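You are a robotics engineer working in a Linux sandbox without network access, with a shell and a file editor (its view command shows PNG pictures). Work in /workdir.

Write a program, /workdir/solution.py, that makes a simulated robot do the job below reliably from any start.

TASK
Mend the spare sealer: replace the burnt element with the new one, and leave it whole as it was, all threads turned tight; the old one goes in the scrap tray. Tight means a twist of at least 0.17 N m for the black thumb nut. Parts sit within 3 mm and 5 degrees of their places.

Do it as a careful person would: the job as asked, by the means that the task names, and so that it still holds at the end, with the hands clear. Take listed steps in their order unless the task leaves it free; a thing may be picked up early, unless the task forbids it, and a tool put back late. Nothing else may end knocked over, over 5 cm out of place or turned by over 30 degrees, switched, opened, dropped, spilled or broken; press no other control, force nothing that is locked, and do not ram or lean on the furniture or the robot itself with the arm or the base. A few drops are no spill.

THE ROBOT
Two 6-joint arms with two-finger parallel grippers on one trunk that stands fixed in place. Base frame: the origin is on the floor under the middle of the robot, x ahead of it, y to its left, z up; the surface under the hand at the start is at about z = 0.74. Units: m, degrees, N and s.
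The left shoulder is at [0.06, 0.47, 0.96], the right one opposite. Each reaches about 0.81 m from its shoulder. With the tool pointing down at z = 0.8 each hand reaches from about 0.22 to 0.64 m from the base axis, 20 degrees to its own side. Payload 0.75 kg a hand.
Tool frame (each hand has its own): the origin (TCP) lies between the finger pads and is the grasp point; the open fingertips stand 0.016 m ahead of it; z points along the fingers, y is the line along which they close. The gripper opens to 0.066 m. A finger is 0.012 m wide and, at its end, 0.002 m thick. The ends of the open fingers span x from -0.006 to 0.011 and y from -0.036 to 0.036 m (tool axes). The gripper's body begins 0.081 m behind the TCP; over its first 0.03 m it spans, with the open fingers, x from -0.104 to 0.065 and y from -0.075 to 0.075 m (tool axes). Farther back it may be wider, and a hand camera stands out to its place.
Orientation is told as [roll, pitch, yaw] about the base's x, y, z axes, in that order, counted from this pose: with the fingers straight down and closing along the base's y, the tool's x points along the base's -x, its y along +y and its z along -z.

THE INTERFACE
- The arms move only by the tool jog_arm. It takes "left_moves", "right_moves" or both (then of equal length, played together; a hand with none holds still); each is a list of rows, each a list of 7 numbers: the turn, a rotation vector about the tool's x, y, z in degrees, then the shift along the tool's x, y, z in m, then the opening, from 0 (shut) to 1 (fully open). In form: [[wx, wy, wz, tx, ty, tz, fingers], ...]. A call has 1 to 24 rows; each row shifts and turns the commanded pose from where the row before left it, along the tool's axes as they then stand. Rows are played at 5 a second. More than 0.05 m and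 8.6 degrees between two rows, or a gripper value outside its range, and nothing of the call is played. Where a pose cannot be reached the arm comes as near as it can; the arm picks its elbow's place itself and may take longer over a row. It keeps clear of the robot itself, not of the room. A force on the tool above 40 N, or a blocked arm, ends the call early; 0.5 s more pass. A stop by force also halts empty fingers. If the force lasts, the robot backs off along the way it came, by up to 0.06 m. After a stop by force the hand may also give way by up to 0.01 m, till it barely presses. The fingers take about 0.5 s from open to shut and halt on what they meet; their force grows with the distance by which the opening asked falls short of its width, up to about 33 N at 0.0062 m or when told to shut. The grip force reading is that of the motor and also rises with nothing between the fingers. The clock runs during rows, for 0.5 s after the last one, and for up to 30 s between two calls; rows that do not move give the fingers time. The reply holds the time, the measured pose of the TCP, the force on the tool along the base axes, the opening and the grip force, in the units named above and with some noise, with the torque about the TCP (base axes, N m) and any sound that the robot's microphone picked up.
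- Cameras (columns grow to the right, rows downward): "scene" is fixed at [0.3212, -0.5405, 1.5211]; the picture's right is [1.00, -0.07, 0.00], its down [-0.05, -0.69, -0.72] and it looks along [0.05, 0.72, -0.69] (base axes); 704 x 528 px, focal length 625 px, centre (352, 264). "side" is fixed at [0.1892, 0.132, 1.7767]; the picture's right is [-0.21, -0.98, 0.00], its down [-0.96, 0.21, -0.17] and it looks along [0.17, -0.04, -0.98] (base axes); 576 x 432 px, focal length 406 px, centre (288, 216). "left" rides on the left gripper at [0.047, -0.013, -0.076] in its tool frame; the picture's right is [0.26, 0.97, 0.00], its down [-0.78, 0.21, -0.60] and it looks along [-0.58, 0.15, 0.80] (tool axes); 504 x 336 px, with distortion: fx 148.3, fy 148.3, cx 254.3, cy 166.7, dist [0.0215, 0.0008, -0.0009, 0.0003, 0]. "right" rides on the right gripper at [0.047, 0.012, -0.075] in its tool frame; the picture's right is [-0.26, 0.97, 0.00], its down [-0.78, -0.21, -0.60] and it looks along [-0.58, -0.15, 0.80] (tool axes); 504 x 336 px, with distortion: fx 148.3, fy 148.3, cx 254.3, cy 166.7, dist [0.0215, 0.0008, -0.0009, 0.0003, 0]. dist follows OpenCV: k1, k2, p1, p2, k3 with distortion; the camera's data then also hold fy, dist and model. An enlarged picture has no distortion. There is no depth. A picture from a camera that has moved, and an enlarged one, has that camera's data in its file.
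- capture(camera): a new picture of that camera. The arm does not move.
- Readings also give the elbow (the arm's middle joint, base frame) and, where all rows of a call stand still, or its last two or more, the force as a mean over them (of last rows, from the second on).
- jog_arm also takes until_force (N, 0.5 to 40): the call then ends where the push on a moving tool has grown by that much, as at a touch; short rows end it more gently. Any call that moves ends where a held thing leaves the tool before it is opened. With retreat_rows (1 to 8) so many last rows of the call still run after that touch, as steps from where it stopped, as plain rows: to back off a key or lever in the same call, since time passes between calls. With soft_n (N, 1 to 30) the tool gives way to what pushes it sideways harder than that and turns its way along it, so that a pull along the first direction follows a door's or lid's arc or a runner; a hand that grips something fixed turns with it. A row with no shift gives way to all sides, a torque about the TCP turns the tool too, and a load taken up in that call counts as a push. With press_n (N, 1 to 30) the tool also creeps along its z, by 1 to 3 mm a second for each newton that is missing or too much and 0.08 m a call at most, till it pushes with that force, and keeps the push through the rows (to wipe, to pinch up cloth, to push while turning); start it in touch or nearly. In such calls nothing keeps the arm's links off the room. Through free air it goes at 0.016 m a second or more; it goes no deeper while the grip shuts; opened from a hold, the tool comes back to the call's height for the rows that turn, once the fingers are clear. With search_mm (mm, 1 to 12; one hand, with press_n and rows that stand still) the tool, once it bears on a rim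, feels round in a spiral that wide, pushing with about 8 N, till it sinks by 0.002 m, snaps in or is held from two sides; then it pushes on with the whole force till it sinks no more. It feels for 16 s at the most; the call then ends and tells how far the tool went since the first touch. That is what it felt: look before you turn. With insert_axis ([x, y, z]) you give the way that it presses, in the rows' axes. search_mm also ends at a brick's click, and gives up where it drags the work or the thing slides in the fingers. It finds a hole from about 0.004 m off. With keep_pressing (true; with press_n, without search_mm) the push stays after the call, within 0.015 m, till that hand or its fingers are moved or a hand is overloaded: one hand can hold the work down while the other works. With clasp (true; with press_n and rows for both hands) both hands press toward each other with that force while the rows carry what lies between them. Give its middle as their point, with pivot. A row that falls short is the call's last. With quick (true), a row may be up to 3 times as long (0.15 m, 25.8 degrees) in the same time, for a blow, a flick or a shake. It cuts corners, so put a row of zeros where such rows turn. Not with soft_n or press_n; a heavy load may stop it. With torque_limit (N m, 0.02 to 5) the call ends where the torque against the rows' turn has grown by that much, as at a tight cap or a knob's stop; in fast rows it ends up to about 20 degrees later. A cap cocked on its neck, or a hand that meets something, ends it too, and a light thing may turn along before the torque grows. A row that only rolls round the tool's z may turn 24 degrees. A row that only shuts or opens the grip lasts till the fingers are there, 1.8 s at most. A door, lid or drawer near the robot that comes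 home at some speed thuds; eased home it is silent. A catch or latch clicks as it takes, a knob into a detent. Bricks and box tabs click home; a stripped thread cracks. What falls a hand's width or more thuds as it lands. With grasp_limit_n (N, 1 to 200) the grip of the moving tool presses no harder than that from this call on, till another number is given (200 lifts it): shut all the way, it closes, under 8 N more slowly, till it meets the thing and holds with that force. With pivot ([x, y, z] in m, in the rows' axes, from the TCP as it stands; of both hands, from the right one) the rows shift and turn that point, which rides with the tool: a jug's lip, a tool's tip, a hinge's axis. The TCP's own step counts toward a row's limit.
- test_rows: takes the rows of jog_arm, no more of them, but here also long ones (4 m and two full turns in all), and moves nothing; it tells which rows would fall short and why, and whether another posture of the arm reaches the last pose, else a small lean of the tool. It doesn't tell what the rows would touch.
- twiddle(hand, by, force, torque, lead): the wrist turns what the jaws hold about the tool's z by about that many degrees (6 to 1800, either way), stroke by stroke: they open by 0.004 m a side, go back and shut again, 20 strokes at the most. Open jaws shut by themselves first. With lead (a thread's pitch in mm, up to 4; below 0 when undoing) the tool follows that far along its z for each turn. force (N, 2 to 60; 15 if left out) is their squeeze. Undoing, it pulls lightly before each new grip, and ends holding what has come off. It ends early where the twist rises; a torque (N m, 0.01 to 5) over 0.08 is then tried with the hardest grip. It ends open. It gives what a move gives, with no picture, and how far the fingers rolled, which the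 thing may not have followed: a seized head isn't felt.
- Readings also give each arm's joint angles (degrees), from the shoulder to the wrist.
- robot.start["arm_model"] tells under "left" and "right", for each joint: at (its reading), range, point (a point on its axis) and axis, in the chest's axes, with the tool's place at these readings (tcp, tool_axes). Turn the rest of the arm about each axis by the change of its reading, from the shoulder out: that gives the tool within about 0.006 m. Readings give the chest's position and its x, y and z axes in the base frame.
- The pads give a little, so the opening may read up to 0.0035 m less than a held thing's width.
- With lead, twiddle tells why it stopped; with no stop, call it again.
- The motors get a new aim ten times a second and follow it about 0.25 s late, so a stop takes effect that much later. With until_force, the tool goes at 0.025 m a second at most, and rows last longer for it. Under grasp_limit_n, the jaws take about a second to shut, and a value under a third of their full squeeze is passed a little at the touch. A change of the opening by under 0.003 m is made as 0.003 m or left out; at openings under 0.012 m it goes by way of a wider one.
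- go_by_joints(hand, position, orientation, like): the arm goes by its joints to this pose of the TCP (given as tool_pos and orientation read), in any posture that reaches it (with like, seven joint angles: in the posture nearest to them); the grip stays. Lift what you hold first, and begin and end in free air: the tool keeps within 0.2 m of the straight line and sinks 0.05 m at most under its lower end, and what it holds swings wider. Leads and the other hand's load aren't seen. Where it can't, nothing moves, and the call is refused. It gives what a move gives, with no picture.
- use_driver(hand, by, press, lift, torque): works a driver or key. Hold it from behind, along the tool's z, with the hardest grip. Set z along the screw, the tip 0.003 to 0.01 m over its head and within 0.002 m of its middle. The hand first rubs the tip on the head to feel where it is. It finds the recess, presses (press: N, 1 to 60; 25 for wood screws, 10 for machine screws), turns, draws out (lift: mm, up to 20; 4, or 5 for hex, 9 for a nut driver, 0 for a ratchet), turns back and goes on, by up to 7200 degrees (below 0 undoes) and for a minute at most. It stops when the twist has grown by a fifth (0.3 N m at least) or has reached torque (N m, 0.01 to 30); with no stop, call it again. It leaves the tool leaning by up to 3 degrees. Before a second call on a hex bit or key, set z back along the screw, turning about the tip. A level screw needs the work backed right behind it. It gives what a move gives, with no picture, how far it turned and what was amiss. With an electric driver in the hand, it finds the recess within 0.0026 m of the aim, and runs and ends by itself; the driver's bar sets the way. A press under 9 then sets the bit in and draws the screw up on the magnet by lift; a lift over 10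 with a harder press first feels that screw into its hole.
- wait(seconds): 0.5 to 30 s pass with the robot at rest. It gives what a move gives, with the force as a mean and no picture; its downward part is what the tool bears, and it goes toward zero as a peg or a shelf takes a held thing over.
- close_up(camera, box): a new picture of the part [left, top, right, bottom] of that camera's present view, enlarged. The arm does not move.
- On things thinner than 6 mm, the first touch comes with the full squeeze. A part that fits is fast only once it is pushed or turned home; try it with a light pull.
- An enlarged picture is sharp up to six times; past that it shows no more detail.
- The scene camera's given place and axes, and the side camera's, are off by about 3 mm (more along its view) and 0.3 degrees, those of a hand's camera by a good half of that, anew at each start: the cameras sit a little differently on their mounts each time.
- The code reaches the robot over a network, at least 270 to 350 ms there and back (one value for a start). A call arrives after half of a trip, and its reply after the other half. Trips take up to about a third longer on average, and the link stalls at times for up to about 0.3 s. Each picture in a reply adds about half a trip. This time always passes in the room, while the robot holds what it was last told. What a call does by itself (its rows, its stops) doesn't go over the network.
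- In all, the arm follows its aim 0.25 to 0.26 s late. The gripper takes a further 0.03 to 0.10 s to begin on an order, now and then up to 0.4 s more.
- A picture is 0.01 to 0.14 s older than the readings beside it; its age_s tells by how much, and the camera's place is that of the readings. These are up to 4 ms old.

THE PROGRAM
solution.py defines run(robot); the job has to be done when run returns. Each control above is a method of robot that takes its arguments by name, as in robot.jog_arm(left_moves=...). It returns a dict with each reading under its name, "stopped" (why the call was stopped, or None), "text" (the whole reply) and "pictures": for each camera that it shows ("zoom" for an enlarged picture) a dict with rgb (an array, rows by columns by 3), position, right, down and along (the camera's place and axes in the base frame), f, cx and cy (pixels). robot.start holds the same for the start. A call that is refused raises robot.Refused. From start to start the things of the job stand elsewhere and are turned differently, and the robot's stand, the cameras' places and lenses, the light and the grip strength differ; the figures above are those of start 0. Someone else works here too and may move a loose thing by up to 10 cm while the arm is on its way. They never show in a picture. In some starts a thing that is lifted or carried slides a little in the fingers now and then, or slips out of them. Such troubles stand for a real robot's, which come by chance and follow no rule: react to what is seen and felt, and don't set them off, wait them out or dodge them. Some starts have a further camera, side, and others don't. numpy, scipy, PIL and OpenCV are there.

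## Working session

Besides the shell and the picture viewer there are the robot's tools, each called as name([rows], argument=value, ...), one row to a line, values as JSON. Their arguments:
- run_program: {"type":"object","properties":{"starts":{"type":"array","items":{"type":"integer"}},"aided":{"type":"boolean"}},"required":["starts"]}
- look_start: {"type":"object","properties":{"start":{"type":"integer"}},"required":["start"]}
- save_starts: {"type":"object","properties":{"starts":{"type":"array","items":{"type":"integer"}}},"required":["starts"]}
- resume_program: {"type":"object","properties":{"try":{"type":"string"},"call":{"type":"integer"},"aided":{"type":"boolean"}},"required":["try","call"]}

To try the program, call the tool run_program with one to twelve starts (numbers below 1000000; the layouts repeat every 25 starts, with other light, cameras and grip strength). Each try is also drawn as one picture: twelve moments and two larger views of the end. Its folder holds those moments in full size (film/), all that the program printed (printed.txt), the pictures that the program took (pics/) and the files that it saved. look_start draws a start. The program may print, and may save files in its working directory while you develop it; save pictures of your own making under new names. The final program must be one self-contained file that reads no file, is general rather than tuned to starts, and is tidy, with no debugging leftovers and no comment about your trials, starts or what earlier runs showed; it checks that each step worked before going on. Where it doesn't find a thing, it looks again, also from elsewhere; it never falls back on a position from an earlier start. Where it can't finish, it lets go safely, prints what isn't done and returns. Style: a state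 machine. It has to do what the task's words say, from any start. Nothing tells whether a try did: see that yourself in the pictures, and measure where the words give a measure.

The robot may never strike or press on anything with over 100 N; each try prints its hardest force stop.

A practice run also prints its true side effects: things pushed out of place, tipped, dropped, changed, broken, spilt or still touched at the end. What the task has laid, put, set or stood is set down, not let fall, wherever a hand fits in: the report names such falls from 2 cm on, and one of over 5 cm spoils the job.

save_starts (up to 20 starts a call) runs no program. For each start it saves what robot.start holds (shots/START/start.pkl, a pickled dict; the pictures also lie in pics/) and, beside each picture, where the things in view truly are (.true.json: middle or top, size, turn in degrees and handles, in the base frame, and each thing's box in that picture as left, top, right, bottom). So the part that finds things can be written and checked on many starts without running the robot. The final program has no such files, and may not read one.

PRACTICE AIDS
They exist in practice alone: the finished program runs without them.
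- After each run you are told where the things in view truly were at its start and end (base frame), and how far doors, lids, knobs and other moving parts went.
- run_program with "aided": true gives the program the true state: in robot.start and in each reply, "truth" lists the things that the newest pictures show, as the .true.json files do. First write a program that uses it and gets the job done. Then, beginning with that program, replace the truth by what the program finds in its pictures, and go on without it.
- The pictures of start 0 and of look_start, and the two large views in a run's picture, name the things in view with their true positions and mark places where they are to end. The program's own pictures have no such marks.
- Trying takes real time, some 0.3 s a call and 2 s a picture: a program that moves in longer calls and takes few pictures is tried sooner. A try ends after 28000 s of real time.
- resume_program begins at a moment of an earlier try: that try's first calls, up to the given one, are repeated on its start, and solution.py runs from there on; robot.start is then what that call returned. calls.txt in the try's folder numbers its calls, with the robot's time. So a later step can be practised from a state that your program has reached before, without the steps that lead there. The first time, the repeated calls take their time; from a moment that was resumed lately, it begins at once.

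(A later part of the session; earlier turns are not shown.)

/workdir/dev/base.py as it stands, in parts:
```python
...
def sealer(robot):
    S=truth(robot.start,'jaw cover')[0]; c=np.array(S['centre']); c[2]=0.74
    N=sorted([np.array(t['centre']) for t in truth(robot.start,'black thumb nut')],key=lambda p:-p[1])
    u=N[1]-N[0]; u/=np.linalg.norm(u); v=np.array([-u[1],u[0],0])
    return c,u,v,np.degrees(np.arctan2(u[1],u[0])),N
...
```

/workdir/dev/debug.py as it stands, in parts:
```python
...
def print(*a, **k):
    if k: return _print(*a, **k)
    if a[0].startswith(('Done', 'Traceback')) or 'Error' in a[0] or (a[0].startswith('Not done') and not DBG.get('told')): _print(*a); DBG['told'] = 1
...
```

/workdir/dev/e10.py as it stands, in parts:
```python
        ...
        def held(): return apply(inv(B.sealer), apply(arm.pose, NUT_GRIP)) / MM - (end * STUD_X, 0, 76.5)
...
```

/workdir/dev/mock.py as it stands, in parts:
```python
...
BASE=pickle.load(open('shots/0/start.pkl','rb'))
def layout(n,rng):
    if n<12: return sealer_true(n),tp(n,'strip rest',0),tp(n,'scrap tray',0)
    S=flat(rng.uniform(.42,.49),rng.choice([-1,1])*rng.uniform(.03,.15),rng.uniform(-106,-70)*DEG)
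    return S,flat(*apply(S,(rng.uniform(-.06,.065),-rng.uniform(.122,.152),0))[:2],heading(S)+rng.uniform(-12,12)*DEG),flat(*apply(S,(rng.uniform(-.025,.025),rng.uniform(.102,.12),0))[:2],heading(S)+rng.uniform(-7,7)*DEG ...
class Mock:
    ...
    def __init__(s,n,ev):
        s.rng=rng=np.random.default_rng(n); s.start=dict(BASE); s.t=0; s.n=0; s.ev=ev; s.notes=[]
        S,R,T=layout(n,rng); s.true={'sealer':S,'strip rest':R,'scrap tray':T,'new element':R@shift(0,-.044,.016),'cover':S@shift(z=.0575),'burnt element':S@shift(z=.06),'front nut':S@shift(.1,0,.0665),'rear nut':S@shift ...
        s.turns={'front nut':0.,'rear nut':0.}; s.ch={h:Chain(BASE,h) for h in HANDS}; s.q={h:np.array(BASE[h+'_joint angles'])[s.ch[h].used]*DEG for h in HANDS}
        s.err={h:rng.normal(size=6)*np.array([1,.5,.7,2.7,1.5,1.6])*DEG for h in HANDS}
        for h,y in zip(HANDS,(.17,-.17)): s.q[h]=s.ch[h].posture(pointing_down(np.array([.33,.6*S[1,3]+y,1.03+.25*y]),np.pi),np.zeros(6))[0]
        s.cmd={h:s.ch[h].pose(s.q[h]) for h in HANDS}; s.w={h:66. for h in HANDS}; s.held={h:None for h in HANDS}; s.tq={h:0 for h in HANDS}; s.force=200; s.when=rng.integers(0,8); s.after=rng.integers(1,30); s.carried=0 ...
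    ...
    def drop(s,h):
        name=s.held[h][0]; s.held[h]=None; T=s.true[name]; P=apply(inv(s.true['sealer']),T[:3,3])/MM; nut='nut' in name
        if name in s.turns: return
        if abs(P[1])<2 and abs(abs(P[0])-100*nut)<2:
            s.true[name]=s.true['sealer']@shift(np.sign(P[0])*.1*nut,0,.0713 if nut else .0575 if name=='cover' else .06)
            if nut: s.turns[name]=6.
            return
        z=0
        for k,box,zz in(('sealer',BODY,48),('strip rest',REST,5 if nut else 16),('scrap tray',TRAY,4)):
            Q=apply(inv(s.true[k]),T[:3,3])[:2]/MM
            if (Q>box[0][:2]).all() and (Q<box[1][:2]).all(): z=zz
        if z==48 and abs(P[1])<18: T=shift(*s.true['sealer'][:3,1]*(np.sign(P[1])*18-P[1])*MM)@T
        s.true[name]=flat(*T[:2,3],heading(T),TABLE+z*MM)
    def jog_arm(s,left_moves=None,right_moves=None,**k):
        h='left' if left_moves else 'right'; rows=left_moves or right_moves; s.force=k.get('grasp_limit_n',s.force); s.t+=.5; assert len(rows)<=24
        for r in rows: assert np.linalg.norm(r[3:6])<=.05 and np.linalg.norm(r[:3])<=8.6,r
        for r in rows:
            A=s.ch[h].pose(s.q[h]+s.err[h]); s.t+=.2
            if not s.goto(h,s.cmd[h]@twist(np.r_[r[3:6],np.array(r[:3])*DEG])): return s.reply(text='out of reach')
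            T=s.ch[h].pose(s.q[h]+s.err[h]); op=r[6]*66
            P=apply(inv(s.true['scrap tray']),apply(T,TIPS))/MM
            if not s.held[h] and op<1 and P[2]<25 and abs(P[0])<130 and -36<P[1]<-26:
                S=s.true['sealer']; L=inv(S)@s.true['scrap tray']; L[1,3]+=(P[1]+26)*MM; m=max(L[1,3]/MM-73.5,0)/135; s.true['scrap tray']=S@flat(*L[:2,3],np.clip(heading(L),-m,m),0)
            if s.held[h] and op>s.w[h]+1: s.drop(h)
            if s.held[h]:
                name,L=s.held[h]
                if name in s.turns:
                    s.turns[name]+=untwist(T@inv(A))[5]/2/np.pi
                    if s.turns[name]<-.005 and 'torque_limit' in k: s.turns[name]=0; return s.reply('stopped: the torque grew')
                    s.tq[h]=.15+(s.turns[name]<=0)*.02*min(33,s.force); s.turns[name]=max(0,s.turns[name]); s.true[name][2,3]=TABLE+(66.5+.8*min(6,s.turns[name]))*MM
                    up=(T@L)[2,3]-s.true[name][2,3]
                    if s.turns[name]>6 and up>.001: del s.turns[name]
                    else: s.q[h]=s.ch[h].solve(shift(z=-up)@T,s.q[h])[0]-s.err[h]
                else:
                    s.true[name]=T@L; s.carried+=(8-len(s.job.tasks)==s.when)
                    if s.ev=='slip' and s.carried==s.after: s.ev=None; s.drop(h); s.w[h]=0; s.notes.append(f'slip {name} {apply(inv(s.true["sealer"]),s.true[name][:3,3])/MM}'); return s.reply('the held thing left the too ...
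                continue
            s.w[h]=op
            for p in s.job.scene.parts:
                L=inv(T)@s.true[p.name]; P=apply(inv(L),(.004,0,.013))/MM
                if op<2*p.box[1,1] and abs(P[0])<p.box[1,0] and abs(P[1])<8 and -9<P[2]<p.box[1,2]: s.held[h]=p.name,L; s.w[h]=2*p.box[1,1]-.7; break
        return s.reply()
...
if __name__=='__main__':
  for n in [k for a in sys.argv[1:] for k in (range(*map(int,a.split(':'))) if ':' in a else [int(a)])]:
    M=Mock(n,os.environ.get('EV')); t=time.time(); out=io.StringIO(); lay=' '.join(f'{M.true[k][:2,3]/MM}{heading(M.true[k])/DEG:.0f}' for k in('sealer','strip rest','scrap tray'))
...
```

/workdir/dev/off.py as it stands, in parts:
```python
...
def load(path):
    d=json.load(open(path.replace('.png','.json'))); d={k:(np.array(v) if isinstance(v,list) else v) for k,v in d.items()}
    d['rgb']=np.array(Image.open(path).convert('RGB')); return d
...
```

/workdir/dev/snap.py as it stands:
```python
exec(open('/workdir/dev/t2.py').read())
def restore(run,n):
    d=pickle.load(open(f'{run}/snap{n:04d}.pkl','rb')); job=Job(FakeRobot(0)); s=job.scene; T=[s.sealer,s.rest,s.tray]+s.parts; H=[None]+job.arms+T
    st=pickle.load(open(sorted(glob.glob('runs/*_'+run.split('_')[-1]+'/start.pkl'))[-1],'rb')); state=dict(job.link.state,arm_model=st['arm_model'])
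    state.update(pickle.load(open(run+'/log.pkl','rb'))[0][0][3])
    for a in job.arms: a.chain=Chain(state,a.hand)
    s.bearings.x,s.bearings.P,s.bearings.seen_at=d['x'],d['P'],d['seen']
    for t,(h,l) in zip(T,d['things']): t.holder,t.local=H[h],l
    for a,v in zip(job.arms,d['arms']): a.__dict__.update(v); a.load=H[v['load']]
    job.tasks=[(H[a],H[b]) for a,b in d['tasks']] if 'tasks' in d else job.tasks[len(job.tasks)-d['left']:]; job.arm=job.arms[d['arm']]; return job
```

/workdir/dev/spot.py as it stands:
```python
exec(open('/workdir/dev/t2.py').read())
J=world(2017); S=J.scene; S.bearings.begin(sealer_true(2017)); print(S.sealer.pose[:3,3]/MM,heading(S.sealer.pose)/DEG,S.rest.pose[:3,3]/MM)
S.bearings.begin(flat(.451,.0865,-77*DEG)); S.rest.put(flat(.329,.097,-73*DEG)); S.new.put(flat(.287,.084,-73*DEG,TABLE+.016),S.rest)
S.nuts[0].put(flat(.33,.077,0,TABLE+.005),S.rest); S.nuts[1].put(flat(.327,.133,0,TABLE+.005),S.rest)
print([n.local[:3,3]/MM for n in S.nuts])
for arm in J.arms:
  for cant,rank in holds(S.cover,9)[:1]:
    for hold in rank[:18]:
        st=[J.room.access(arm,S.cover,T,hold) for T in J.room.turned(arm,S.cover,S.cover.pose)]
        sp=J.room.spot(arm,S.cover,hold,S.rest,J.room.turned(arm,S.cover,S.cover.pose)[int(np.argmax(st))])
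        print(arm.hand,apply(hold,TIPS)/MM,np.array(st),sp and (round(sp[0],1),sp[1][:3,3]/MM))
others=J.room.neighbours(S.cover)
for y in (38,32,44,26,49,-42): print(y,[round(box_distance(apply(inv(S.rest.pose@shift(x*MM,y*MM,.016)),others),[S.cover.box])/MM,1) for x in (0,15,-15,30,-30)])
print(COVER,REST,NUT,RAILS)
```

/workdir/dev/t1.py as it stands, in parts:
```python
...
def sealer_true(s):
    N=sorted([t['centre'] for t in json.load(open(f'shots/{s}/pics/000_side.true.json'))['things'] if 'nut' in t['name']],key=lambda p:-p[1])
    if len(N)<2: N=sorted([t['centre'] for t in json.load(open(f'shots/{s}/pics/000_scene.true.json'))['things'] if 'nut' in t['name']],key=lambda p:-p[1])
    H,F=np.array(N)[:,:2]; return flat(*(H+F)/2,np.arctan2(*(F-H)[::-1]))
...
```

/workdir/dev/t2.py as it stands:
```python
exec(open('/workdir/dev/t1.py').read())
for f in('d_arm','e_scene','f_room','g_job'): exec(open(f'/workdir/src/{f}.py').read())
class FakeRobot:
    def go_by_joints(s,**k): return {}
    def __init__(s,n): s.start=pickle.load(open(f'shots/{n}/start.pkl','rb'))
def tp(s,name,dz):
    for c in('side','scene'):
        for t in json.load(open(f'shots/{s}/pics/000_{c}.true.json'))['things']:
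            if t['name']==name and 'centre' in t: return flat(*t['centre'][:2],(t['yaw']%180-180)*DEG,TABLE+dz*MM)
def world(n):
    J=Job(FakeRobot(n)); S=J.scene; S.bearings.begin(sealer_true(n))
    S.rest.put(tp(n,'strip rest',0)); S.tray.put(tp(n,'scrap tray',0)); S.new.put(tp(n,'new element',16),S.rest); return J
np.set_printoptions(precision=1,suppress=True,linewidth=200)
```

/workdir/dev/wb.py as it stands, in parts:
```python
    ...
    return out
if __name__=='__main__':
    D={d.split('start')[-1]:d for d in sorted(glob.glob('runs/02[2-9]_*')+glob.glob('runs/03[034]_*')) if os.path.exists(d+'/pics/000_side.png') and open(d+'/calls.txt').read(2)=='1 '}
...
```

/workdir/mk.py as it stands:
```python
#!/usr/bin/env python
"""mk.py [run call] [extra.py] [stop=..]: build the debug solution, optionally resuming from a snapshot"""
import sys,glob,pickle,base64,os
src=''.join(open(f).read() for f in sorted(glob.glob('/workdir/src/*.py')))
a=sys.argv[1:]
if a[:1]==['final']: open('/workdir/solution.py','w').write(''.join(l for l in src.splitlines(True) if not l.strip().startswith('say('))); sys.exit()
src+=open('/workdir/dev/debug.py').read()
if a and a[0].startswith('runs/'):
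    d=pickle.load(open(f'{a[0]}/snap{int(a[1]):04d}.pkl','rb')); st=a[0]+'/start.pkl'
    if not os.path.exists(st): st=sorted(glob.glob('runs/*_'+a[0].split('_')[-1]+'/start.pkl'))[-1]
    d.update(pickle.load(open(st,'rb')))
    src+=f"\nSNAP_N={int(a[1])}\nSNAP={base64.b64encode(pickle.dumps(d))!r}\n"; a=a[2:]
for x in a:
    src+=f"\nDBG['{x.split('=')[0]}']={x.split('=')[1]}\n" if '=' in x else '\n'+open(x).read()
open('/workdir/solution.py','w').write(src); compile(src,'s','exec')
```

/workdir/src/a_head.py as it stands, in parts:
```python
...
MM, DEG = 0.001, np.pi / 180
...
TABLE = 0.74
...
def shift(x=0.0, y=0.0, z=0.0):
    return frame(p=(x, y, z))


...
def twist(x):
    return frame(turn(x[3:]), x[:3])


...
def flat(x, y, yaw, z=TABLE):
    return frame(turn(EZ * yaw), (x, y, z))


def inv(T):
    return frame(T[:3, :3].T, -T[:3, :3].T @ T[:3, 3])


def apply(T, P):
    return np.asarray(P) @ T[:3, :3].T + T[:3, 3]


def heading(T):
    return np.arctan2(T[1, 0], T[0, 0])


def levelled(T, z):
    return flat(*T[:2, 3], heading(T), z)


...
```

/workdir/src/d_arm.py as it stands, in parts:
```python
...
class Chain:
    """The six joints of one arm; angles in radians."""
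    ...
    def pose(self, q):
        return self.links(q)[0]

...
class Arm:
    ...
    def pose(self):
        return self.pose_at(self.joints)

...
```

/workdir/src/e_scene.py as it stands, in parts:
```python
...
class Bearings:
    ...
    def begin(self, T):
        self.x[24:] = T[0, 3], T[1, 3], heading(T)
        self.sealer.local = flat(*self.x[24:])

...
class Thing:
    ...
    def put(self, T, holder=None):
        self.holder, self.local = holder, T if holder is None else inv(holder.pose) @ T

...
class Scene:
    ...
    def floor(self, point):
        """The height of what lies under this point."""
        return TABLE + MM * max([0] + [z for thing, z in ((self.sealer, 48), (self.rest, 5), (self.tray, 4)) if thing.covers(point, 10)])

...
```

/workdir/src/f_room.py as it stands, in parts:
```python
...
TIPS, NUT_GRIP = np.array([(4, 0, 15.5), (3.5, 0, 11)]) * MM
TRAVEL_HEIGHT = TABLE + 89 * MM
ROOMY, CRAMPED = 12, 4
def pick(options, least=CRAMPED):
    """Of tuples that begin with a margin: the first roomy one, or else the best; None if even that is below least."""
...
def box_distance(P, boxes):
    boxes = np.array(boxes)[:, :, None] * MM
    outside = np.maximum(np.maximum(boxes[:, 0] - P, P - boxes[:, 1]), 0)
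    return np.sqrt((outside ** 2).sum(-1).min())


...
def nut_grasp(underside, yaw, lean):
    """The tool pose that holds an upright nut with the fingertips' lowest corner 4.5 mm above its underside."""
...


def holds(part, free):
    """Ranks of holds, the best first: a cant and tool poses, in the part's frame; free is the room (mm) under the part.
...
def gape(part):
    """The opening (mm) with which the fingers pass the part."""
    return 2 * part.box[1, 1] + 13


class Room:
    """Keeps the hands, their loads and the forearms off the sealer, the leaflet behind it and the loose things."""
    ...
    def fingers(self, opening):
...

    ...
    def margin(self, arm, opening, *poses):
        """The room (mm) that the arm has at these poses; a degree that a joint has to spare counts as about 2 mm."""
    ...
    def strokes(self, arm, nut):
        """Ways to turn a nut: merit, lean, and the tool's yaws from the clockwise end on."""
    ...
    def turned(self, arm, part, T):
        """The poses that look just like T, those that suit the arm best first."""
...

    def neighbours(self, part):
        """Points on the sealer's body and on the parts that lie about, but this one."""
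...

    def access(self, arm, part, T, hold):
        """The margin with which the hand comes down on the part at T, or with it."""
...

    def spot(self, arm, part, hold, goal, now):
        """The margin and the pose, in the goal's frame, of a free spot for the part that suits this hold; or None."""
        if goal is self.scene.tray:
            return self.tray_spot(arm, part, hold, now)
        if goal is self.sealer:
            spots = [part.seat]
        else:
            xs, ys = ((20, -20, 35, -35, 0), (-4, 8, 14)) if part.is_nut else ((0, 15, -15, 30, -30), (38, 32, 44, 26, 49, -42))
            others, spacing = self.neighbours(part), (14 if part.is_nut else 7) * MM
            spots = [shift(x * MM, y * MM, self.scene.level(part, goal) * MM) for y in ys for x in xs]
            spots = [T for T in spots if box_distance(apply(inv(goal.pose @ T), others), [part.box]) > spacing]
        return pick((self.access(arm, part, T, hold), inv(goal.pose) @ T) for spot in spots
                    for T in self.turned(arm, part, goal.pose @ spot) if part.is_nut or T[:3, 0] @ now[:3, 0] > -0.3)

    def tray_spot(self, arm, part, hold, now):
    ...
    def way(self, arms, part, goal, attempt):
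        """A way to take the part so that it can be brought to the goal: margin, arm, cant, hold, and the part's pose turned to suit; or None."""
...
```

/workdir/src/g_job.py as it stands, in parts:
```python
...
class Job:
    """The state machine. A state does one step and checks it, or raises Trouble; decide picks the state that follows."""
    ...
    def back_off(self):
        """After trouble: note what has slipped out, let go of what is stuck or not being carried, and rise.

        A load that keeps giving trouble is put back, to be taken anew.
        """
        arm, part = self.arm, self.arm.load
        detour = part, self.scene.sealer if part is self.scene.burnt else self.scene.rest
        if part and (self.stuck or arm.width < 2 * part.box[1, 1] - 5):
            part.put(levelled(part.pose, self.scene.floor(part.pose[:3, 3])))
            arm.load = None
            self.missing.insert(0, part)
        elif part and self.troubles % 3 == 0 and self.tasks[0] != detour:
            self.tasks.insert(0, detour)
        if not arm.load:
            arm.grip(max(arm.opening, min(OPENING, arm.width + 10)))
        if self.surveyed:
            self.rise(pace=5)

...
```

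```bash
cd /workdir && cat >> dev/spot.py <<'EOF'
print('----')
arm=J.arms[0]; R=J.room
rank=holds(S.cover,9)[0][1]
for hi in (0,2,11,18,19):
  hold=rank[hi]; print('hold',apply(hold,TIPS)/MM)
  for y in (41,44,47,49,52):
    row=[]
    for x in (-45,-30,-15,0,15,30,45):
        T=R.turned(arm,S.cover,S.rest.pose@shift(x*MM,y*MM,.016))[0]; tool=T@hold
        f=lambda P: box_distance(apply(inv(tool),P),R.fingers(gape(S.cover)-4))/MM
        row.append('%4.1f/%4.1f/%5.1f'%(f(np.vstack([apply(n.pose,n.wire) for n in S.nuts])),f(np.vstack([apply(S.sealer.pose,S.sealer.wire),apply(S.rest.pose,R.RAILS)])),R.margin(arm,gape(S.cover),tool,shift(z=TRAVEL_HEIGHT-T[2,3])@tool)))
    print(y,' | '.join(row))
for n in list(range(12))+[44412,70713,100014,150015,222216,300117,345618,456719,500020,612321,700022,801223]:
    J=world(n); S=J.scene; L=inv(S.sealer.pose)@S.rest.pose; print(n%25,S.sealer.pose[:2,3]/MM,round(heading(S.sealer.pose)/DEG),L[:2,3]/MM,round(heading(L)/DEG))
EOF
python dev/spot.py | sed -n '/----/,$p'
```

```text
----
hold [38.   0.  -2.5]
41 22.4/ 7.6/  1.7 | 11.5/ 0.0/ 16.4 |  2.0/ 0.0/ 20.1 |  0.0/ 4.7/ 20.2 |  2.0/ 3.6/ 26.4 |  4.5/ 2.5/ 31.5 |  6.7/ 1.4/ 31.5
44 23.0/ 5.0/  1.2 | 11.9/ 0.0/ 16.2 |  2.0/ 0.0/ 20.0 |  0.0/ 1.7/ 20.1 |  2.1/ 0.6/ 26.3 |  5.4/ 0.0/ 31.5 |  9.6/ 0.0/ 31.5
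47 23.9/ 2.0/  1.2 | 12.4/ 0.0/ 16.2 |  2.0/ 0.0/ 20.0 |  2.0/ 0.0/ 20.1 |  3.2/ 0.0/ 26.2 |  7.4/ 0.0/ 31.5 | 11.4/ 0.0/ 31.5
49 24.3/ 0.0/  1.2 | 13.0/ 0.0/ 15.8 |  2.2/ 0.0/ 20.0 |  2.2/ 0.0/ 20.1 |  4.9/ 0.0/ 26.2 |  9.1/ 0.0/ 31.5 | 12.4/ 0.0/ 31.5
52 25.2/ 0.0/  0.7 | 13.2/ 0.0/ 15.3 |  4.4/ 0.0/ 20.0 |  4.4/ 0.0/ 20.1 |  7.7/ 0.0/ 24.7 | 11.2/ 0.0/ 31.5 | 14.4/ 0.0/ 31.5
hold [50.   0.  -2.5]
41 32.8/ 8.1/  0.0 | 19.8/ 6.2/  4.7 |  8.9/ 0.0/ 19.4 |  0.0/ 0.0/ 20.1 |  0.0/ 4.5/ 20.7 |  2.0/ 3.6/ 28.5 |  7.3/ 2.5/ 31.5
44 33.8/ 5.5/  0.0 | 20.5/ 4.4/  4.2 |  9.6/ 0.0/ 19.2 |  0.0/ 0.0/ 20.0 |  1.7/ 1.7/ 20.7 |  2.3/ 0.6/ 28.3 |  7.9/ 0.0/ 31.5
47 34.5/ 2.5/  0.0 | 21.3/ 1.4/  4.2 | 10.6/ 0.0/ 19.2 |  2.0/ 0.0/ 20.0 |  2.0/ 0.0/ 20.6 |  4.6/ 0.0/ 28.2 |  9.4/ 0.0/ 31.5
49 35.1/ 0.5/  0.0 | 21.7/ 0.0/  4.2 | 11.2/ 0.0/ 18.8 |  2.2/ 0.0/ 20.0 |  2.2/ 0.0/ 20.6 |  6.0/ 0.0/ 28.2 | 10.8/ 0.0/ 31.5
52 35.8/ 0.0/  0.0 | 22.6/ 0.0/  3.7 | 11.6/ 0.0/ 18.2 |  4.4/ 0.0/ 20.0 |  4.4/ 0.0/ 20.6 |  8.4/ 0.0/ 26.5 | 12.3/ 0.0/ 31.5
hold [50.   0.  -1.6]
41 28.2/ 4.2/  5.7 | 16.7/ 3.3/ 17.1 |  7.8/ 0.0/ 19.7 |  0.0/ 0.0/ 22.3 |  0.0/ 1.9/ 27.6 |  2.2/ 1.8/ 27.6 |  7.8/ 1.7/ 27.6
44 28.8/ 2.4/  5.7 | 17.5/ 2.3/ 17.0 |  8.1/ 0.0/ 19.6 |  0.0/ 0.0/ 22.2 |  1.7/ 1.1/ 27.6 |  4.1/ 0.0/ 27.6 |  8.4/ 0.0/ 27.6
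47 29.6/ 2.0/  5.7 | 18.3/ 1.4/ 15.4 |  8.5/ 0.0/ 19.6 |  1.2/ 0.0/ 22.2 |  3.4/ 0.0/ 27.6 |  5.7/ 0.0/ 27.6 |  9.7/ 0.0/ 27.6
49 29.9/ 0.3/  5.7 | 18.7/ 0.0/ 13.8 |  8.5/ 0.0/ 19.6 |  1.9/ 0.0/ 22.2 |  4.3/ 0.0/ 27.6 |  7.3/ 0.0/ 27.6 | 11.0/ 0.0/ 27.6
52 30.7/ 0.0/  5.7 | 19.7/ 0.0/ 11.7 |  8.9/ 0.0/ 19.6 |  4.3/ 0.0/ 20.8 |  5.9/ 0.0/ 27.2 |  9.8/ 0.0/ 27.6 | 13.2/ 0.0/ 27.6
hold [60.   0.  -2.5]
41 41.5/ 8.3/  0.0 | 28.3/ 7.8/  0.0 | 15.7/ 1.7/  9.6 |  4.7/ 0.0/ 20.1 |  0.0/ 4.0/ 20.1 |  0.4/ 4.1/ 22.5 |  2.0/ 3.0/ 31.5
44 41.9/ 6.1/  0.0 | 29.2/ 5.2/  0.0 | 16.6/ 1.7/  9.2 |  5.0/ 0.0/ 20.0 |  0.0/ 2.2/ 20.0 |  2.0/ 1.1/ 22.4 |  3.5/ 0.0/ 31.5
47 42.5/ 3.2/  0.0 | 30.0/ 2.5/  0.0 | 17.1/ 1.4/  9.2 |  6.3/ 0.0/ 20.0 |  2.0/ 0.0/ 20.0 |  2.1/ 0.0/ 22.3 |  5.4/ 0.0/ 31.5
49 43.0/ 1.3/  0.0 | 30.7/ 0.5/  0.0 | 17.6/ 0.0/  9.0 |  6.4/ 0.0/ 20.0 |  2.2/ 0.0/ 20.0 |  3.3/ 0.0/ 22.3 |  7.0/ 0.0/ 31.5
52 43.8/ 0.0/  0.0 | 31.4/ 0.0/  0.0 | 18.4/ 0.0/  8.7 |  7.4/ 0.0/ 20.0 |  4.4/ 0.0/ 20.0 |  6.0/ 0.0/ 21.6 |  9.8/ 0.0/ 29.9
hold [12.   0.  -2.5]
41  2.4/ 0.0/ 20.1 |  0.0/ 4.8/ 20.1 |  0.4/ 3.9/ 24.0 |  2.0/ 3.0/ 31.5 |  6.7/ 1.9/ 31.5 |  6.7/ 0.8/ 31.5 | 10.3/ 0.0/ 31.5
44  2.9/ 0.0/ 20.0 |  0.0/ 1.9/ 20.0 |  2.0/ 1.1/ 23.9 |  3.5/ 0.0/ 31.5 |  9.6/ 0.0/ 31.5 |  9.6/ 0.0/ 31.5 | 11.7/ 0.0/ 31.5
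47  3.6/ 0.0/ 20.0 |  2.0/ 0.0/ 20.0 |  3.1/ 0.0/ 23.8 |  6.2/ 0.0/ 31.5 | 11.4/ 0.0/ 31.5 | 11.4/ 0.0/ 31.5 | 13.4/ 0.0/ 31.5
49  3.7/ 0.0/ 20.0 |  2.2/ 0.0/ 20.0 |  4.0/ 0.0/ 23.8 |  8.2/ 0.0/ 31.5 | 12.4/ 0.0/ 31.5 | 12.4/ 0.0/ 31.5 | 14.8/ 0.0/ 31.5
52  5.3/ 0.0/ 20.0 |  4.4/ 0.0/ 20.0 |  6.4/ 0.0/ 22.8 | 10.7/ 0.0/ 31.5 | 14.4/ 0.0/ 31.5 | 14.4/ 0.0/ 31.5 | 17.2/ 0.0/ 31.5
0 [454.5 102. ] -94 [  41.5 -145.1] 4
1 [449.5 -35. ] -98 [  55.2 -138.3] 0
2 [475.  62.] -87 [  -2.5 -141.1] 16
3 [472.5  52. ] -72 [ -34.3 -146. ] -5
4 [ 480.  -100.5] -80 [ -29.1 -136. ] -9
5 [470.  57.] -91 [  66.3 -132.3] 7
6 [475.5 -82.5] -102 [   6.1 -150.7] 2
7 [468.5  48. ] -89 [ -52.8 -119.7] -3
8 [434.   90.5] -78 [  -0.9 -126.4] -3
9 [485.5 124. ] -79 [ -32.1 -135.8] 10
10 [471.   94.5] -75 [ -93.6 -130.1] -13
11 [466.5 -94. ] -91 [ -41.  -135.1] -6
12 [ 474.  -122.5] -99 [ -53.8 -128.6] 0
13 [463. -36.] -93 [ -86.2 -117.5] -4
14 [478.   81.5] -77 [  73.8 -147.9] -2
15 [ 503.5 -129.5] -105 [ -20.9 -153.9] 1
16 [ 481.5 -118. ] -98 [  18.5 -126.2] -1
17 [456.  89.] -75 [ -40.6 -120.6] 2
18 [515.5 112. ] -92 [  30.5 -128.5] -2
19 [482.  60.] -88 [  23.1 -123. ] -9
20 [443.5 -68. ] -91 [ -54.2 -113.9] 1
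21 [451.5  30.5] -77 [ -41.7 -129.4] -4
22 [485.  -70.5] -84 [ -95.8 -134.3] 5
23 [468. -84.] -98 [ -37.8 -132.6] -15
```

```bash
cd /workdir && python - <<'EOF'
s=open('dev/mock.py').read()
s=s.replace("def layout(n,rng):\n","NOISE=float(os.environ.get('NOISE',0)); SAVED=list(range(12))+[44412,70713,100014,150015,222216,300117,345618,456719,500020,612321,700022,801223]\ndef layout(n,rng):\n    if n>=1000:\n        n=(SAVED+[300117])[n%25]; return sealer_true(n)@flat(0,-rng.uniform(0,.007),-rng.uniform(0,2)*DEG,0),tp(n,'strip rest',0),tp(n,'scrap tray',0)\n")
s=s.replace("s.true[name]=flat(*T[:2,3],heading(T),TABLE+z*MM)","s.true[name]=flat(*T[:2,3]+NOISE*s.rng.normal(size=2)*MM,heading(T)+NOISE*s.rng.normal()*DEG,TABLE+z*MM)")
s=s.replace("s.held[h]=p.name,L; s.w","s.held[h]=p.name,twist(NOISE*(not p.is_nut)*s.rng.normal(size=6)*(.002,0,.001,0,1.2*DEG,.5*DEG))@L; s.w")
s=s.replace("(range(*map(int,a.split(':')))","(range(*map(int,a.split(':')))")
open('dev/mock.py','w').write(s)
EOF
(NOISE=1 timeout 560 python dev/mock.py 1017:1400:25 > /tmp/m1.txt &  NOISE=1 timeout 560 python dev/mock.py 1020:1400:25 > /tmp/m2.txt; wait); cut -c1-260 /tmp/m1.txt /tmp/m2.txt
```

```text
1017 OK 1113s cpu 20 | 
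1042 OK 1124s cpu 20 | 
1067 OK 1111s cpu 20 | 
1092 OK 1114s cpu 20 | 
1117 OK 1112s cpu 21 | 
1142 OK 1124s cpu 20 | 
1167 OK 1107s cpu 21 | 
1192 OK 1111s cpu 20 | 
1217 OK 1114s cpu 21 | 
1242 OK 1116s cpu 20 | 
1267 OK 1114s cpu 20 | 
1292 OK 1114s cpu 22 | 
1317 OK 1115s cpu 22 | 
1342 OK 1113s cpu 22 | 
1367 OK 1122s cpu 20 | 
1392 OK 1129s cpu 20 | 
1020 OK 1143s cpu 20 | 
1045 OK 1122s cpu 20 | 
1070 OK 1140s cpu 20 | 
1095 OK 1143s cpu 20 | 
1120 OK 1165s cpu 20 | 
1145 OK 1156s cpu 20 | 
1170 OK 1163s cpu 20 | 
1195 OK 1147s cpu 22 | 
1220 OK 1135s cpu 19 | 
1245 OK 1147s cpu 20 | 
1270 OK 1137s cpu 20 | 
1295 OK 1141s cpu 20 | 
1320 OK 1153s cpu 20 | 
1345 OK 1124s cpu 20 | 
1370 OK 1140s cpu 20 | 
1395 OK 1139s cpu 20 | 
```

```bash
cd /workdir && ./mk.py stop=5 && cat > dev/spot2.py <<'EOF'
exec(open('/workdir/dev/spot.py').read().split('for arm in J.arms')[0])
R=J.room; arm=J.arms[1]; nut=S.nuts[1]; nut.holder=arm
for lean in (0,10,-10,20,-20,29,-29,36,42):
    hold=nut_grasp(np.zeros(3),0,lean*DEG); print('lean',lean)
    for y in (-4,2,8,14):
        print(' ',y,[round(float(max(R.access(arm,nut,T,hold) for T in R.turned(arm,nut,S.rest.pose@shift(x*MM,y*MM,.005)))),1) for x in (-20,-35,0)])
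nut.holder,nut.local=S.sealer,nut.seat
print([(a.hand,round(m,2),round(l/DEG)) for a in J.arms for m,l,y in R.strokes(a,nut)])
EOF
python dev/spot2.py
```

```text
[456.  89. 740.] -74.99507961713978 [329.  97. 740.]
[array([19.4, -4.9,  5. ]), array([-35. ,   8.6,   5. ])]
lean 0
  -4 [-30.6, -35.1, -24.6]
  2 [-32.1, -36.7, -26.2]
  8 [-33.7, -38.2, -27.8]
  14 [-35.3, -39.8, -29.4]
lean 10
  -4 [-20.0, -23.2, 1.0]
  2 [-20.2, -24.8, 1.0]
  8 [-21.8, -26.3, -1.1]
  14 [-23.4, -27.9, -8.2]
lean -10
  -4 [-3.1, -20.5, 1.0]
  2 [-10.1, -22.0, 1.0]
  8 [-20.0, -23.6, 1.0]
  14 [-20.7, -25.2, 2.6]
lean 20
  -4 [9.3, 7.5, 1.0]
  2 [18.6, 10.2, 1.0]
  8 [17.2, 6.9, 1.0]
  14 [14.6, 2.9, 5.5]
lean -20
  -4 [4.0, 1.4, 1.0]
  2 [10.5, 9.2, 1.0]
  8 [19.1, 11.6, 1.0]
  14 [16.6, 8.5, 1.0]
lean 29
  -4 [6.3, 7.7, 1.0]
  2 [15.2, 13.8, 1.0]
  8 [26.6, 16.8, 1.0]
  14 [28.4, 14.4, 2.2]
lean -29
  -4 [3.5, 4.1, 1.0]
  2 [14.4, 9.5, 1.0]
  8 [19.8, 18.7, 1.0]
  14 [23.1, 16.7, 1.0]
lean 36
  -4 [4.7, 5.5, 1.0]
  2 [19.7, 13.5, 1.0]
  8 [22.7, 21.7, 1.0]
  14 [23.5, 21.3, 1.0]
lean 42
  -4 [5.6, 4.1, 1.0]
  2 [12.7, 13.2, 1.0]
  8 [13.2, 13.2, 1.0]
  14 [13.2, 13.2, 1.0]
[('left', np.float64(0.92), -10), ('left', np.float64(1.51), -20), ('left', np.float64(0.8), 29), ('left', np.float64(1.57), -29), ('left', np.float64(0.79), 36), ('left', np.float64(1.34), -36), ('left', np.float64(0.58), 42)]
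```

run_program(starts=[196017])

```text
start 196017: the program ran to its end; ended at 708 s after 355 calls; force stops 0; side effects: none; picture: runs/038_start196017/film.png
truly, at the start (base frame, m): spare sealer middle [0.449, 0.113, 0.796], turned -75.0 degrees; new element middle [0.287, 0.084, 0.758], turned -73.0 degrees; jaw cover middle [0.456, 0.089, 0.802], turned -75.0 degrees; black thumb nut middle [0.43, 0.186, 0.814], turned -75.0 degrees; black thumb nut middle [0.482, -0.008, 0.814], turned -75.0 degrees; scrap tray top [0.557, 0.109, 0.744], turned -77.0 degrees; spare sealer arm middle [0.397, 0.307, 0.985], turned to 115.0 degrees (shut 0.0, open 115.0); strip rest middle [0.329, 0.097, 0.748], turned -73.0 degrees; folded red t-shirt middle [0.501, -0.188, 0.771], turned -75.0 degrees; folded grey t-shirt middle [0.498, -0.185, 0.75], turned -78.0 degrees; scrap tray middle [0.557, 0.109, 0.753], turned -77.0 degrees; sealer leaflet middle [0.732, 0.141, 0.873], turned -69.0 degrees
truly, at the end (base frame, m): spare sealer middle [0.446, 0.113, 0.796], turned -76.0 degrees; new element middle [0.287, 0.084, 0.758], turned -73.0 degrees; jaw cover middle [0.362, 0.137, 0.761], turned -74.0 degrees; black thumb nut middle [0.327, 0.131, 0.752], turned -31.0 degrees; black thumb nut middle [0.331, 0.08, 0.752], turned -27.0 degrees; burnt element middle [0.452, 0.088, 0.802], turned -76.0 degrees; scrap tray top [0.557, 0.109, 0.744], turned -77.0 degrees; strip rest middle [0.329, 0.097, 0.748], turned -73.0 degrees; spare sealer arm middle [0.398, 0.308, 0.985], turned to 115.0 degrees (shut 0.0, open 115.0); scrap tray middle [0.557, 0.109, 0.753], turned -77.0 degrees; yellow t-shirt middle [0.48, -0.439, 0.77], its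 own corners (two of the hem, then the upper outer ends) [[0.399, -0.437, 0.742], [0.476, -0.469, 0.744], [0.488, -0.525, 0.741], [0.406, -0.365, 0.741]], the middle of its top edge [0.581, -0.44, 0.749], 17% lying open; sealer leaflet middle [0.732, 0.141, 0.873], turned -69.0 degrees; folded grey t-shirt middle [0.498, -0.185, 0.75], turned -78.0 degrees; folded red t-shirt middle [0.501, -0.188, 0.771], turned -75.0 degrees
truly, parts that move: spare sealer arm turns from 0 (shut) to 115 (open) degrees: 115 at the start, 115 to 115 on the way, 115 at the end
```

```bash
cd /workdir && grep -n "STATE\|TROUBLE\|way\|see cover held" runs/038_start196017/dbg.txt | cut -c1-200; ls runs/038_start196017/snap*
```

```text
1:[0] STATE survey [('front nut', 'strip rest')] t=0
2:[6] STATE calibrate [('front nut', 'strip rest')] t=7
4:[16] STATE calibrate [('front nut', 'strip rest')] t=26
6:[26] STATE search [('front nut', 'strip rest')] t=47
9:[28] STATE search [('front nut', 'strip rest')] t=50
12:[30] STATE search [('front nut', 'strip rest')] t=53
17:[35] STATE undo [('front nut', 'strip rest')] t=56
62:[163] STATE set_down [('front nut', 'strip rest')] t=334
71:[177] STATE undo [('rear nut', 'strip rest')] t=353
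117:[309] STATE set_down [('rear nut', 'strip rest')] t=650
126:[322] STATE take [('cover', 'strip rest')] t=668
127:[322] way 0.0 8.811491394631268 left [50.    0.   -1.63]
132:[339]   see cover held True 0.97 254 n0/1 moved (-0.1 -0.5 0.0 -0.1 0.0 -0.2) sd (0.1 0.1 0.1) onS (-0.3 0.4 91.7)
133:[339] STATE set_down [('cover', 'strip rest')] t=687
134:[343]   see cover held True 0.94 246 n0/1 moved (0.3 0.5 -0.1 -0.1 -0.0 -0.1) sd (0.1 0.1 0.1) onS (-70.1 -75.0 137.8)
137:[348]   see cover held True 0.97 253 n0/1 moved (-0.0 -0.5 0.2 0.1 -0.0 0.0) sd (0.1 0.1 0.1) onS (-69.9 -75.7 46.4)
142:[355] STATE draw_up [('burnt element', 'scrap tray')] t=706
runs/038_start196017/snap0026.pkl
runs/038_start196017/snap0028.pkl
runs/038_start196017/snap0030.pkl
runs/038_start196017/snap0035.pkl
runs/038_start196017/snap0163.pkl
runs/038_start196017/snap0177.pkl
runs/038_start196017/snap0309.pkl
runs/038_start196017/snap0322.pkl
runs/038_start196017/snap0339.pkl
runs/038_start196017/snap0355.pkl
```

```bash
cd /workdir && cat dev/snap.py; cat > dev/spot3.py <<'EOF'
exec(open('/workdir/dev/t2.py').read())
from collections import Counter
from multiprocessing import Pool
def load_snap(run,n):
    d=pickle.load(open(f'{run}/snap{n:04d}.pkl','rb')); rb=FakeRobot(2017); rb.start['arm_model']=pickle.load(open(run+'/start.pkl','rb'))['arm_model']
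    job=Job(rb); s=job.scene; T=[s.sealer,s.rest,s.tray]+s.parts; H=[None]+job.arms+T
    s.bearings.x,s.bearings.P=d['x'],d['P']
    for t,(h,l) in zip(T,d['things']): t.holder,t.local=H[h],l
    for a,v in zip(job.arms,d['arms']): a.__dict__.update(v); a.load=H[v['load']]
    job.arm=job.arms[d['arm']]; return job
def one(k):
    rng=np.random.default_rng(k); J=load_snap('runs/038_start196017',309); S=J.scene; R=J.room; arm=J.arm; nut=arm.load
    S.bearings.begin(S.sealer.pose@flat(0,-rng.uniform(-.002,.004),-rng.uniform(-1,1.5)*DEG,0))
    m,T=R.spot(arm,nut,inv(nut.local),S.rest,nut.pose); arm.load=None; nut.put(S.rest.pose@shift(*rng.normal(size=2)*MM)@T,S.rest)
    w=R.way(J.arms,S.cover,S.rest,0)
    if not w: return T[:2,3]/MM,m,'no way'
    _,arm,cant,hold,P=w; arm.load=S.cover; S.cover.holder=arm; S.cover.local=twist(rng.normal(size=6)*(.002,0,.001,0,1.2*DEG,.5*DEG))@inv(hold)
    S.rest.put(S.rest.pose@shift(*rng.normal(size=2)*.7*MM))
    sp=R.spot(arm,S.cover,inv(S.cover.local),S.rest,P)
    return T[:2,3]/MM,round(float(m),1),round(float(w[0]),1),apply(hold,TIPS)/MM,sp and (round(float(sp[0]),1),sp[1][:2,3]/MM)
if __name__=='__main__':
    t=time.time()
    with Pool(2) as P:
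        for r in P.map(one,range(20)): print(*r)
    print(time.time()-t)
EOF
python dev/spot3.py
```

```text
exec(open('/workdir/dev/t2.py').read())
def restore(run,n):
    d=pickle.load(open(f'{run}/snap{n:04d}.pkl','rb')); job=Job(FakeRobot(0)); s=job.scene; T=[s.sealer,s.rest,s.tray]+s.parts; H=[None]+job.arms+T
    st=pickle.load(open(sorted(glob.glob('runs/*_'+run.split('_')[-1]+'/start.pkl'))[-1],'rb')); state=dict(job.link.state,arm_model=st['arm_model'])
    state.update(pickle.load(open(run+'/log.pkl','rb'))[0][0][3])
    for a in job.arms: a.chain=Chain(state,a.hand)
    s.bearings.x,s.bearings.P,s.bearings.seen_at=d['x'],d['P'],d['seen']
    for t,(h,l) in zip(T,d['things']): t.holder,t.local=H[h],l
    for a,v in zip(job.arms,d['arms']): a.__dict__.update(v); a.load=H[v['load']]
    job.tasks=[(H[a],H[b]) for a,b in d['tasks']] if 'tasks' in d else job.tasks[len(job.tasks)-d['left']:]; job.arm=job.arms[d['arm']]; return job
[-35.   8.] 18.6 8.6 [50.   0.  -1.6] (9.3, array([-30.,  44.]))
[-35.   8.] 20.0 23.3 [38.   0.  -2.5] (21.9, array([30., 38.]))
[-35.   8.] 20.6 24.5 [38.   0.  -2.5] (24.4, array([30., 38.]))
[-35.   8.] 21.4 24.1 [38.   0.  -2.5] (20.0, array([30., 38.]))
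[-35.   8.] 17.3 7.7 [60.   0.  -1.6] None
[-35.   8.] 18.3 9.0 [50.   0.  -1.6] (5.6, array([-30.,  44.]))
[-35.   8.] 19.2 8.6 [50.   0.  -1.6] (8.2, array([-30.,  44.]))
[-35.   8.] 19.4 21.6 [38.   0.  -2.5] (21.0, array([30., 38.]))
[-35.   8.] 21.1 12.9 [60.   0.  -1.6] (12.1, array([-15.,  44.]))
[-35.   8.] 17.4 6.9 [60.   0.  -1.6] None
[-35.   8.] 16.9 4.2 [60.   0.  -1.6] (6.0, array([-30.,  44.]))
[-35.   8.] 21.5 21.8 [38.   0.  -2.5] (19.7, array([30., 38.]))
[-35.   8.] 21.4 12.2 [26.   0.  -1.6] (10.4, array([15., 44.]))
[-35.   8.] 18.1 9.0 [50.   0.  -1.6] (9.6, array([-30.,  44.]))
[-35.   8.] 17.7 15.4 [38.   0.  -2.5] (17.5, array([30., 38.]))
[-35.   8.] 18.9 20.0 [38.   0.  -2.5] (15.2, array([30., 38.]))
[-35.   8.] 19.1 8.7 [50.   0.  -1.6] (4.7, array([30., 44.]))
[-35.   8.] 17.4 14.2 [38.   0.  -2.5] (13.2, array([30., 38.]))
[-35.   8.] 20.3 23.4 [38.   0.  -2.5] (21.0, array([30., 38.]))
[-35.   8.] 20.5 23.8 [38.   0.  -2.5] (24.1, array([30., 38.]))
7.049685478210449
```

```bash
cd /workdir && cat > /tmp/e.py <<'EOF'
from dev.ed import *
with Ed(F) as e:
    e.rep('''        if goal is self.sealer:
            spots = [part.seat]
        else:
            xs, ys = ((20, -20, 35, -35, 0), (-4, 8, 14)) if part.is_nut else ((0, 15, -15, 30, -30), (38, 32, 44, 26, 49, -42))
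            others, spacing = self.neighbours(part), (14 if part.is_nut else 7) * MM
''','''        if goal is self.sealer:
            spots, least = [part.seat], CRAMPED
        else:
            xs, ys = ((20, -20, 35, -35, 0), (-4, 2, 8, 14)) if part.is_nut else ((0, 15, -15, 30, -30), (38, 35, 41, 32, 44, 26, 49, -42))
            others, spacing, least = self.neighbours(part), (14 if part.is_nut else 7) * MM, 0 if arm.load else CRAMPED
''')
    e.rep('''        return pick((self.access(arm, part, T, hold), inv(goal.pose) @ T) for spot in spots
                    for T in self.turned(arm, part, goal.pose @ spot) if part.is_nut or T[:3, 0] @ now[:3, 0] > -0.3)
''','''        return pick(((self.access(arm, part, T, hold), inv(goal.pose) @ T) for spot in spots
                     for T in self.turned(arm, part, goal.pose @ spot) if part.is_nut or T[:3, 0] @ now[:3, 0] > -0.3), least)
''')
with Ed(G) as e:
    e.rep('''        arm, part = self.arm, self.arm.load
        detour = part, self.scene.sealer if part is self.scene.burnt else self.scene.rest
''','''        arm, part, scene = self.arm, self.arm.load, self.scene
        detour = part, scene.sealer if part is scene.burnt or self.tasks[0] == (scene.cover, scene.rest) else scene.rest
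''')
    e.rep('''            part.put(levelled(part.pose, self.scene.floor(part.pose[:3, 3])))
            arm.load = None''','''            part.put(levelled(part.pose, scene.floor(part.pose[:3, 3])))
            arm.load = None''')
    e.rep("self.troubles % 3 == 0 and self.tasks[0] != detour:","self.troubles % 3 == 0 and detour not in self.tasks[:2]:")
EOF
PYTHONPATH=. python /tmp/e.py && python dev/spot3.py
```

```text
[-35.   2.] 24.2 18.5 [38.   0.  -2.5] (18.8, array([30., 38.]))
[-35.   2.] 24.2 23.3 [38.   0.  -2.5] (21.9, array([30., 38.]))
[-35.   2.] 24.2 24.5 [38.   0.  -2.5] (24.4, array([30., 38.]))
[-35.   2.] 24.2 25.8 [38.   0.  -2.5] (20.0, array([30., 38.]))
[-35.   2.] 23.0 14.1 [38.   0.  -2.5] (10.7, array([30., 35.]))
[-35.   2.] 24.2 17.9 [38.   0.  -2.5] (19.5, array([30., 38.]))
[-35.   2.] 24.2 20.6 [38.   0.  -2.5] (22.6, array([30., 38.]))
[-35.   2.] 24.2 21.6 [38.   0.  -2.5] (21.0, array([30., 38.]))
[-35.   2.] 24.2 24.6 [38.   0.  -2.5] (18.1, array([30., 38.]))
[-35.   2.] 23.1 14.3 [38.   0.  -2.5] (20.7, array([30., 35.]))
[-35.   2.] 22.6 12.4 [38.   0.  -2.5] (14.3, array([30., 38.]))
[-35.   2.] 24.2 23.5 [38.   0.  -2.5] (21.4, array([30., 38.]))
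[-35.   2.] 24.2 24.9 [38.   0.  -2.5] (22.5, array([30., 38.]))
[-35.   2.] 23.9 17.0 [38.   0.  -2.5] (16.1, array([30., 38.]))
[-35.   2.] 23.4 15.4 [38.   0.  -2.5] (17.5, array([30., 38.]))
[-35.   2.] 24.2 20.0 [38.   0.  -2.5] (15.2, array([30., 38.]))
[-35.   2.] 24.2 20.5 [38.   0.  -2.5] (21.5, array([30., 38.]))
[-35.   2.] 23.1 14.2 [38.   0.  -2.5] (13.2, array([30., 38.]))
[-35.   2.] 24.2 23.8 [38.   0.  -2.5] (21.0, array([30., 38.]))
[-35.   2.] 24.2 23.8 [38.   0.  -2.5] (24.1, array([30., 38.]))
2.1638567447662354
```

```bash
cd /workdir && python - <<'EOF'
exec(open('/workdir/dev/t2.py').read())
for n in (0,2017,300117,5,5105,83730,8,10008):
    s=pickle.load(open(f'shots/{n}/start.pkl','rb')); print(n,Chain(s,'left').shoulder/MM,Chain(s,'right').shoulder/MM)
E=[]
for r in sorted(glob.glob('runs/030_*')+glob.glob('runs/029_*')+glob.glob('runs/038_*')):
    fs=sorted(glob.glob(r+'/snap*.pkl'))
    if fs: x=pickle.load(open(fs[-1],'rb'))['x']; E+=[x[:6],x[12:18]]
E=np.array(E)/DEG; print(E.mean(0),E.std(0),E[-2:])
EOF
```

```text
0 [ 60.  469.9 960.1] [  60.  -470.1  960.1]
2017 [ 60. 470. 960.] [  60. -470.  960.]
300117 [ 60.1 470.  959.8] [  60.1 -470.   959.8]
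5 [ 59.9 470.1 960.1] [  59.9 -469.9  960.1]
5105 [ 60.  470.2 960. ] [  60.  -469.8  960. ]
83730 [ 59.9 469.9 960. ] [  59.9 -470.1  960. ]
8 [ 60.2 470.  959.9] [  60.2 -470.   959.9]
10008 [ 60.  470.  959.9] [  60.  -470.   959.9]
[-0.4  0.   0.1  0.6 -0.8  0.1] [1.1 0.3 0.5 2.7 1.2 2.1] [[-0.3  0.2 -0.2  1.1 -0.8 -0.9]
 [-2.2 -0.1  0.1  5.   0.4 -4.3]]
```

```bash
cd /workdir && python - <<'EOF'
s=open('dev/mock.py').read()
s=s.replace("if __name__=='__main__':","""_way,_dest=Room.way,Job.destination
def way(s,arms,part,goal,attempt):
    w=_way(s,arms,part,goal,attempt)
    if w and w[0]<8: M.notes.append(f'<way {part.name}>{goal.name} {w[0]:.1f}>')
    return w
_spot=Room.spot
def spot(s,arm,part,hold,goal,now):
    w=_spot(s,arm,part,hold,goal,now)
    if w and arm.load and w[0]<7: M.notes.append(f'<spot {part.name}>{goal.name} {w[0]:.1f}>')
    return w
Room.way,Room.spot=way,spot
if __name__=='__main__':""")
s=s.replace("np.array([1,.5,.7,2.7,1.5,1.6])*DEG","np.array([1.2,.5,.7,2.8,1.5,2.2])*DEG")
open('dev/mock.py','w').write(s)
EOF
export OMP_NUM_THREADS=1; (NOISE=1 python dev/mock.py 2000:2100 > /tmp/m1.txt &  NOISE=1 python dev/mock.py 2100:2200 > /tmp/m2.txt; wait)
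```

```text
Still running in the background as job /tmp/bash_jobs.1000/cf4e05763366 (pid 12398).
```

```bash
sleep 420; cat /tmp/m1.txt /tmp/m2.txt | wc -l; cat /tmp/m1.txt /tmp/m2.txt | grep -v "cpu [0-9]* | $" | cut -c1-260
```

```text
200
2163 OK 1171s cpu 17 <spot cover>strip rest 6.1> | 
```

```bash
cd /workdir && export OMP_NUM_THREADS=1; (NOISE=1 EV=slip python dev/mock.py 3000:3100 > /tmp/m1.txt &  NOISE=1 EV=move python dev/mock.py 3100:3200 > /tmp/m2.txt; wait)
```

```text
Still running in the background as job /tmp/bash_jobs.1000/604c67524f20 (pid 12941).
```

```bash
sleep 300; cat /tmp/m1.txt /tmp/m2.txt | wc -l; grep -c "slip" /tmp/m1.txt; grep -c moved /tmp/m2.txt; cat /tmp/m1.txt /tmp/m2.txt | grep "FAIL" | cut -c1-460
```

```text
192
92
96
3016 FAIL [ 476.  -117.2]-99 [ 354. -118.]-99 [ 605. -129.]-95 1146s cpu 32 slip burnt element [-8.9 47.4  0. ] | set_down: the right hand was the held thing left the tool | take: the burnt element is not where a hand can bring it to the scrap tray
3026 FAIL [444.5 -34.3]-98 [305. -71.]-98 [562. -67.]-92 1323s cpu 165 slip burnt element [ -1.3 -18.1  48. ] | take: the right hand was the held thing left the tool | take: the burnt element is not between the fingers | fit: the right hand cannot bring the cover to the sealer
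3053 FAIL [468.2  50.6]-72 [323.  40.]-77 [577.  73.]-78 1312s cpu 58 slip burnt element [ 3.  23.5 48. ] | set_down: the left hand was the held thing left the tool | take: the burnt element is not between the fingers | fit: the left hand cannot bring the cover to the sealer
3058 FAIL [433.2  90.3]-80 [310.  66.]-81 [549. 117.]-77 1294s cpu 105 slip burnt element [ 3.4 21.  48. ] | set_down: the left hand was the held thing left the tool | take: the burnt element is not between the fingers
3063 FAIL [459.2 -35.8]-94 [350.  56.]-97 [584. -63.]-94 543s cpu 10 slip front nut [100.    0.   71.3] | undo: the right hand was the held thing left the tool | Traceback (most recent call last): |   File "/workdir/dev/mock.py", line 124, in <module> |     try: M.job=Job(M); M.job.run() |                        ~~~~~~~~~^^ |   File "<string>", line 33, in run |   File "<string>", line 250, in draw_up |   File "<string>", line 101, in close_in |   File "<s
3076 FAIL [444.4 -34.3]-99 [305. -71.]-98 [562. -67.]-92 1177s cpu 33 slip burnt element [ 5.6 45.   4. ] | set_down: the right hand was the held thing left the tool | take: the burnt element is not where a hand can bring it to the scrap tray
3164 FAIL [474.6  80.7]-79 [350. -23.]-79 [588.  85.]-80 764s cpu 17 moved new element to [254.2 -31.2] | take: the new element is not where it was | take: the new element is not between the fingers
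```

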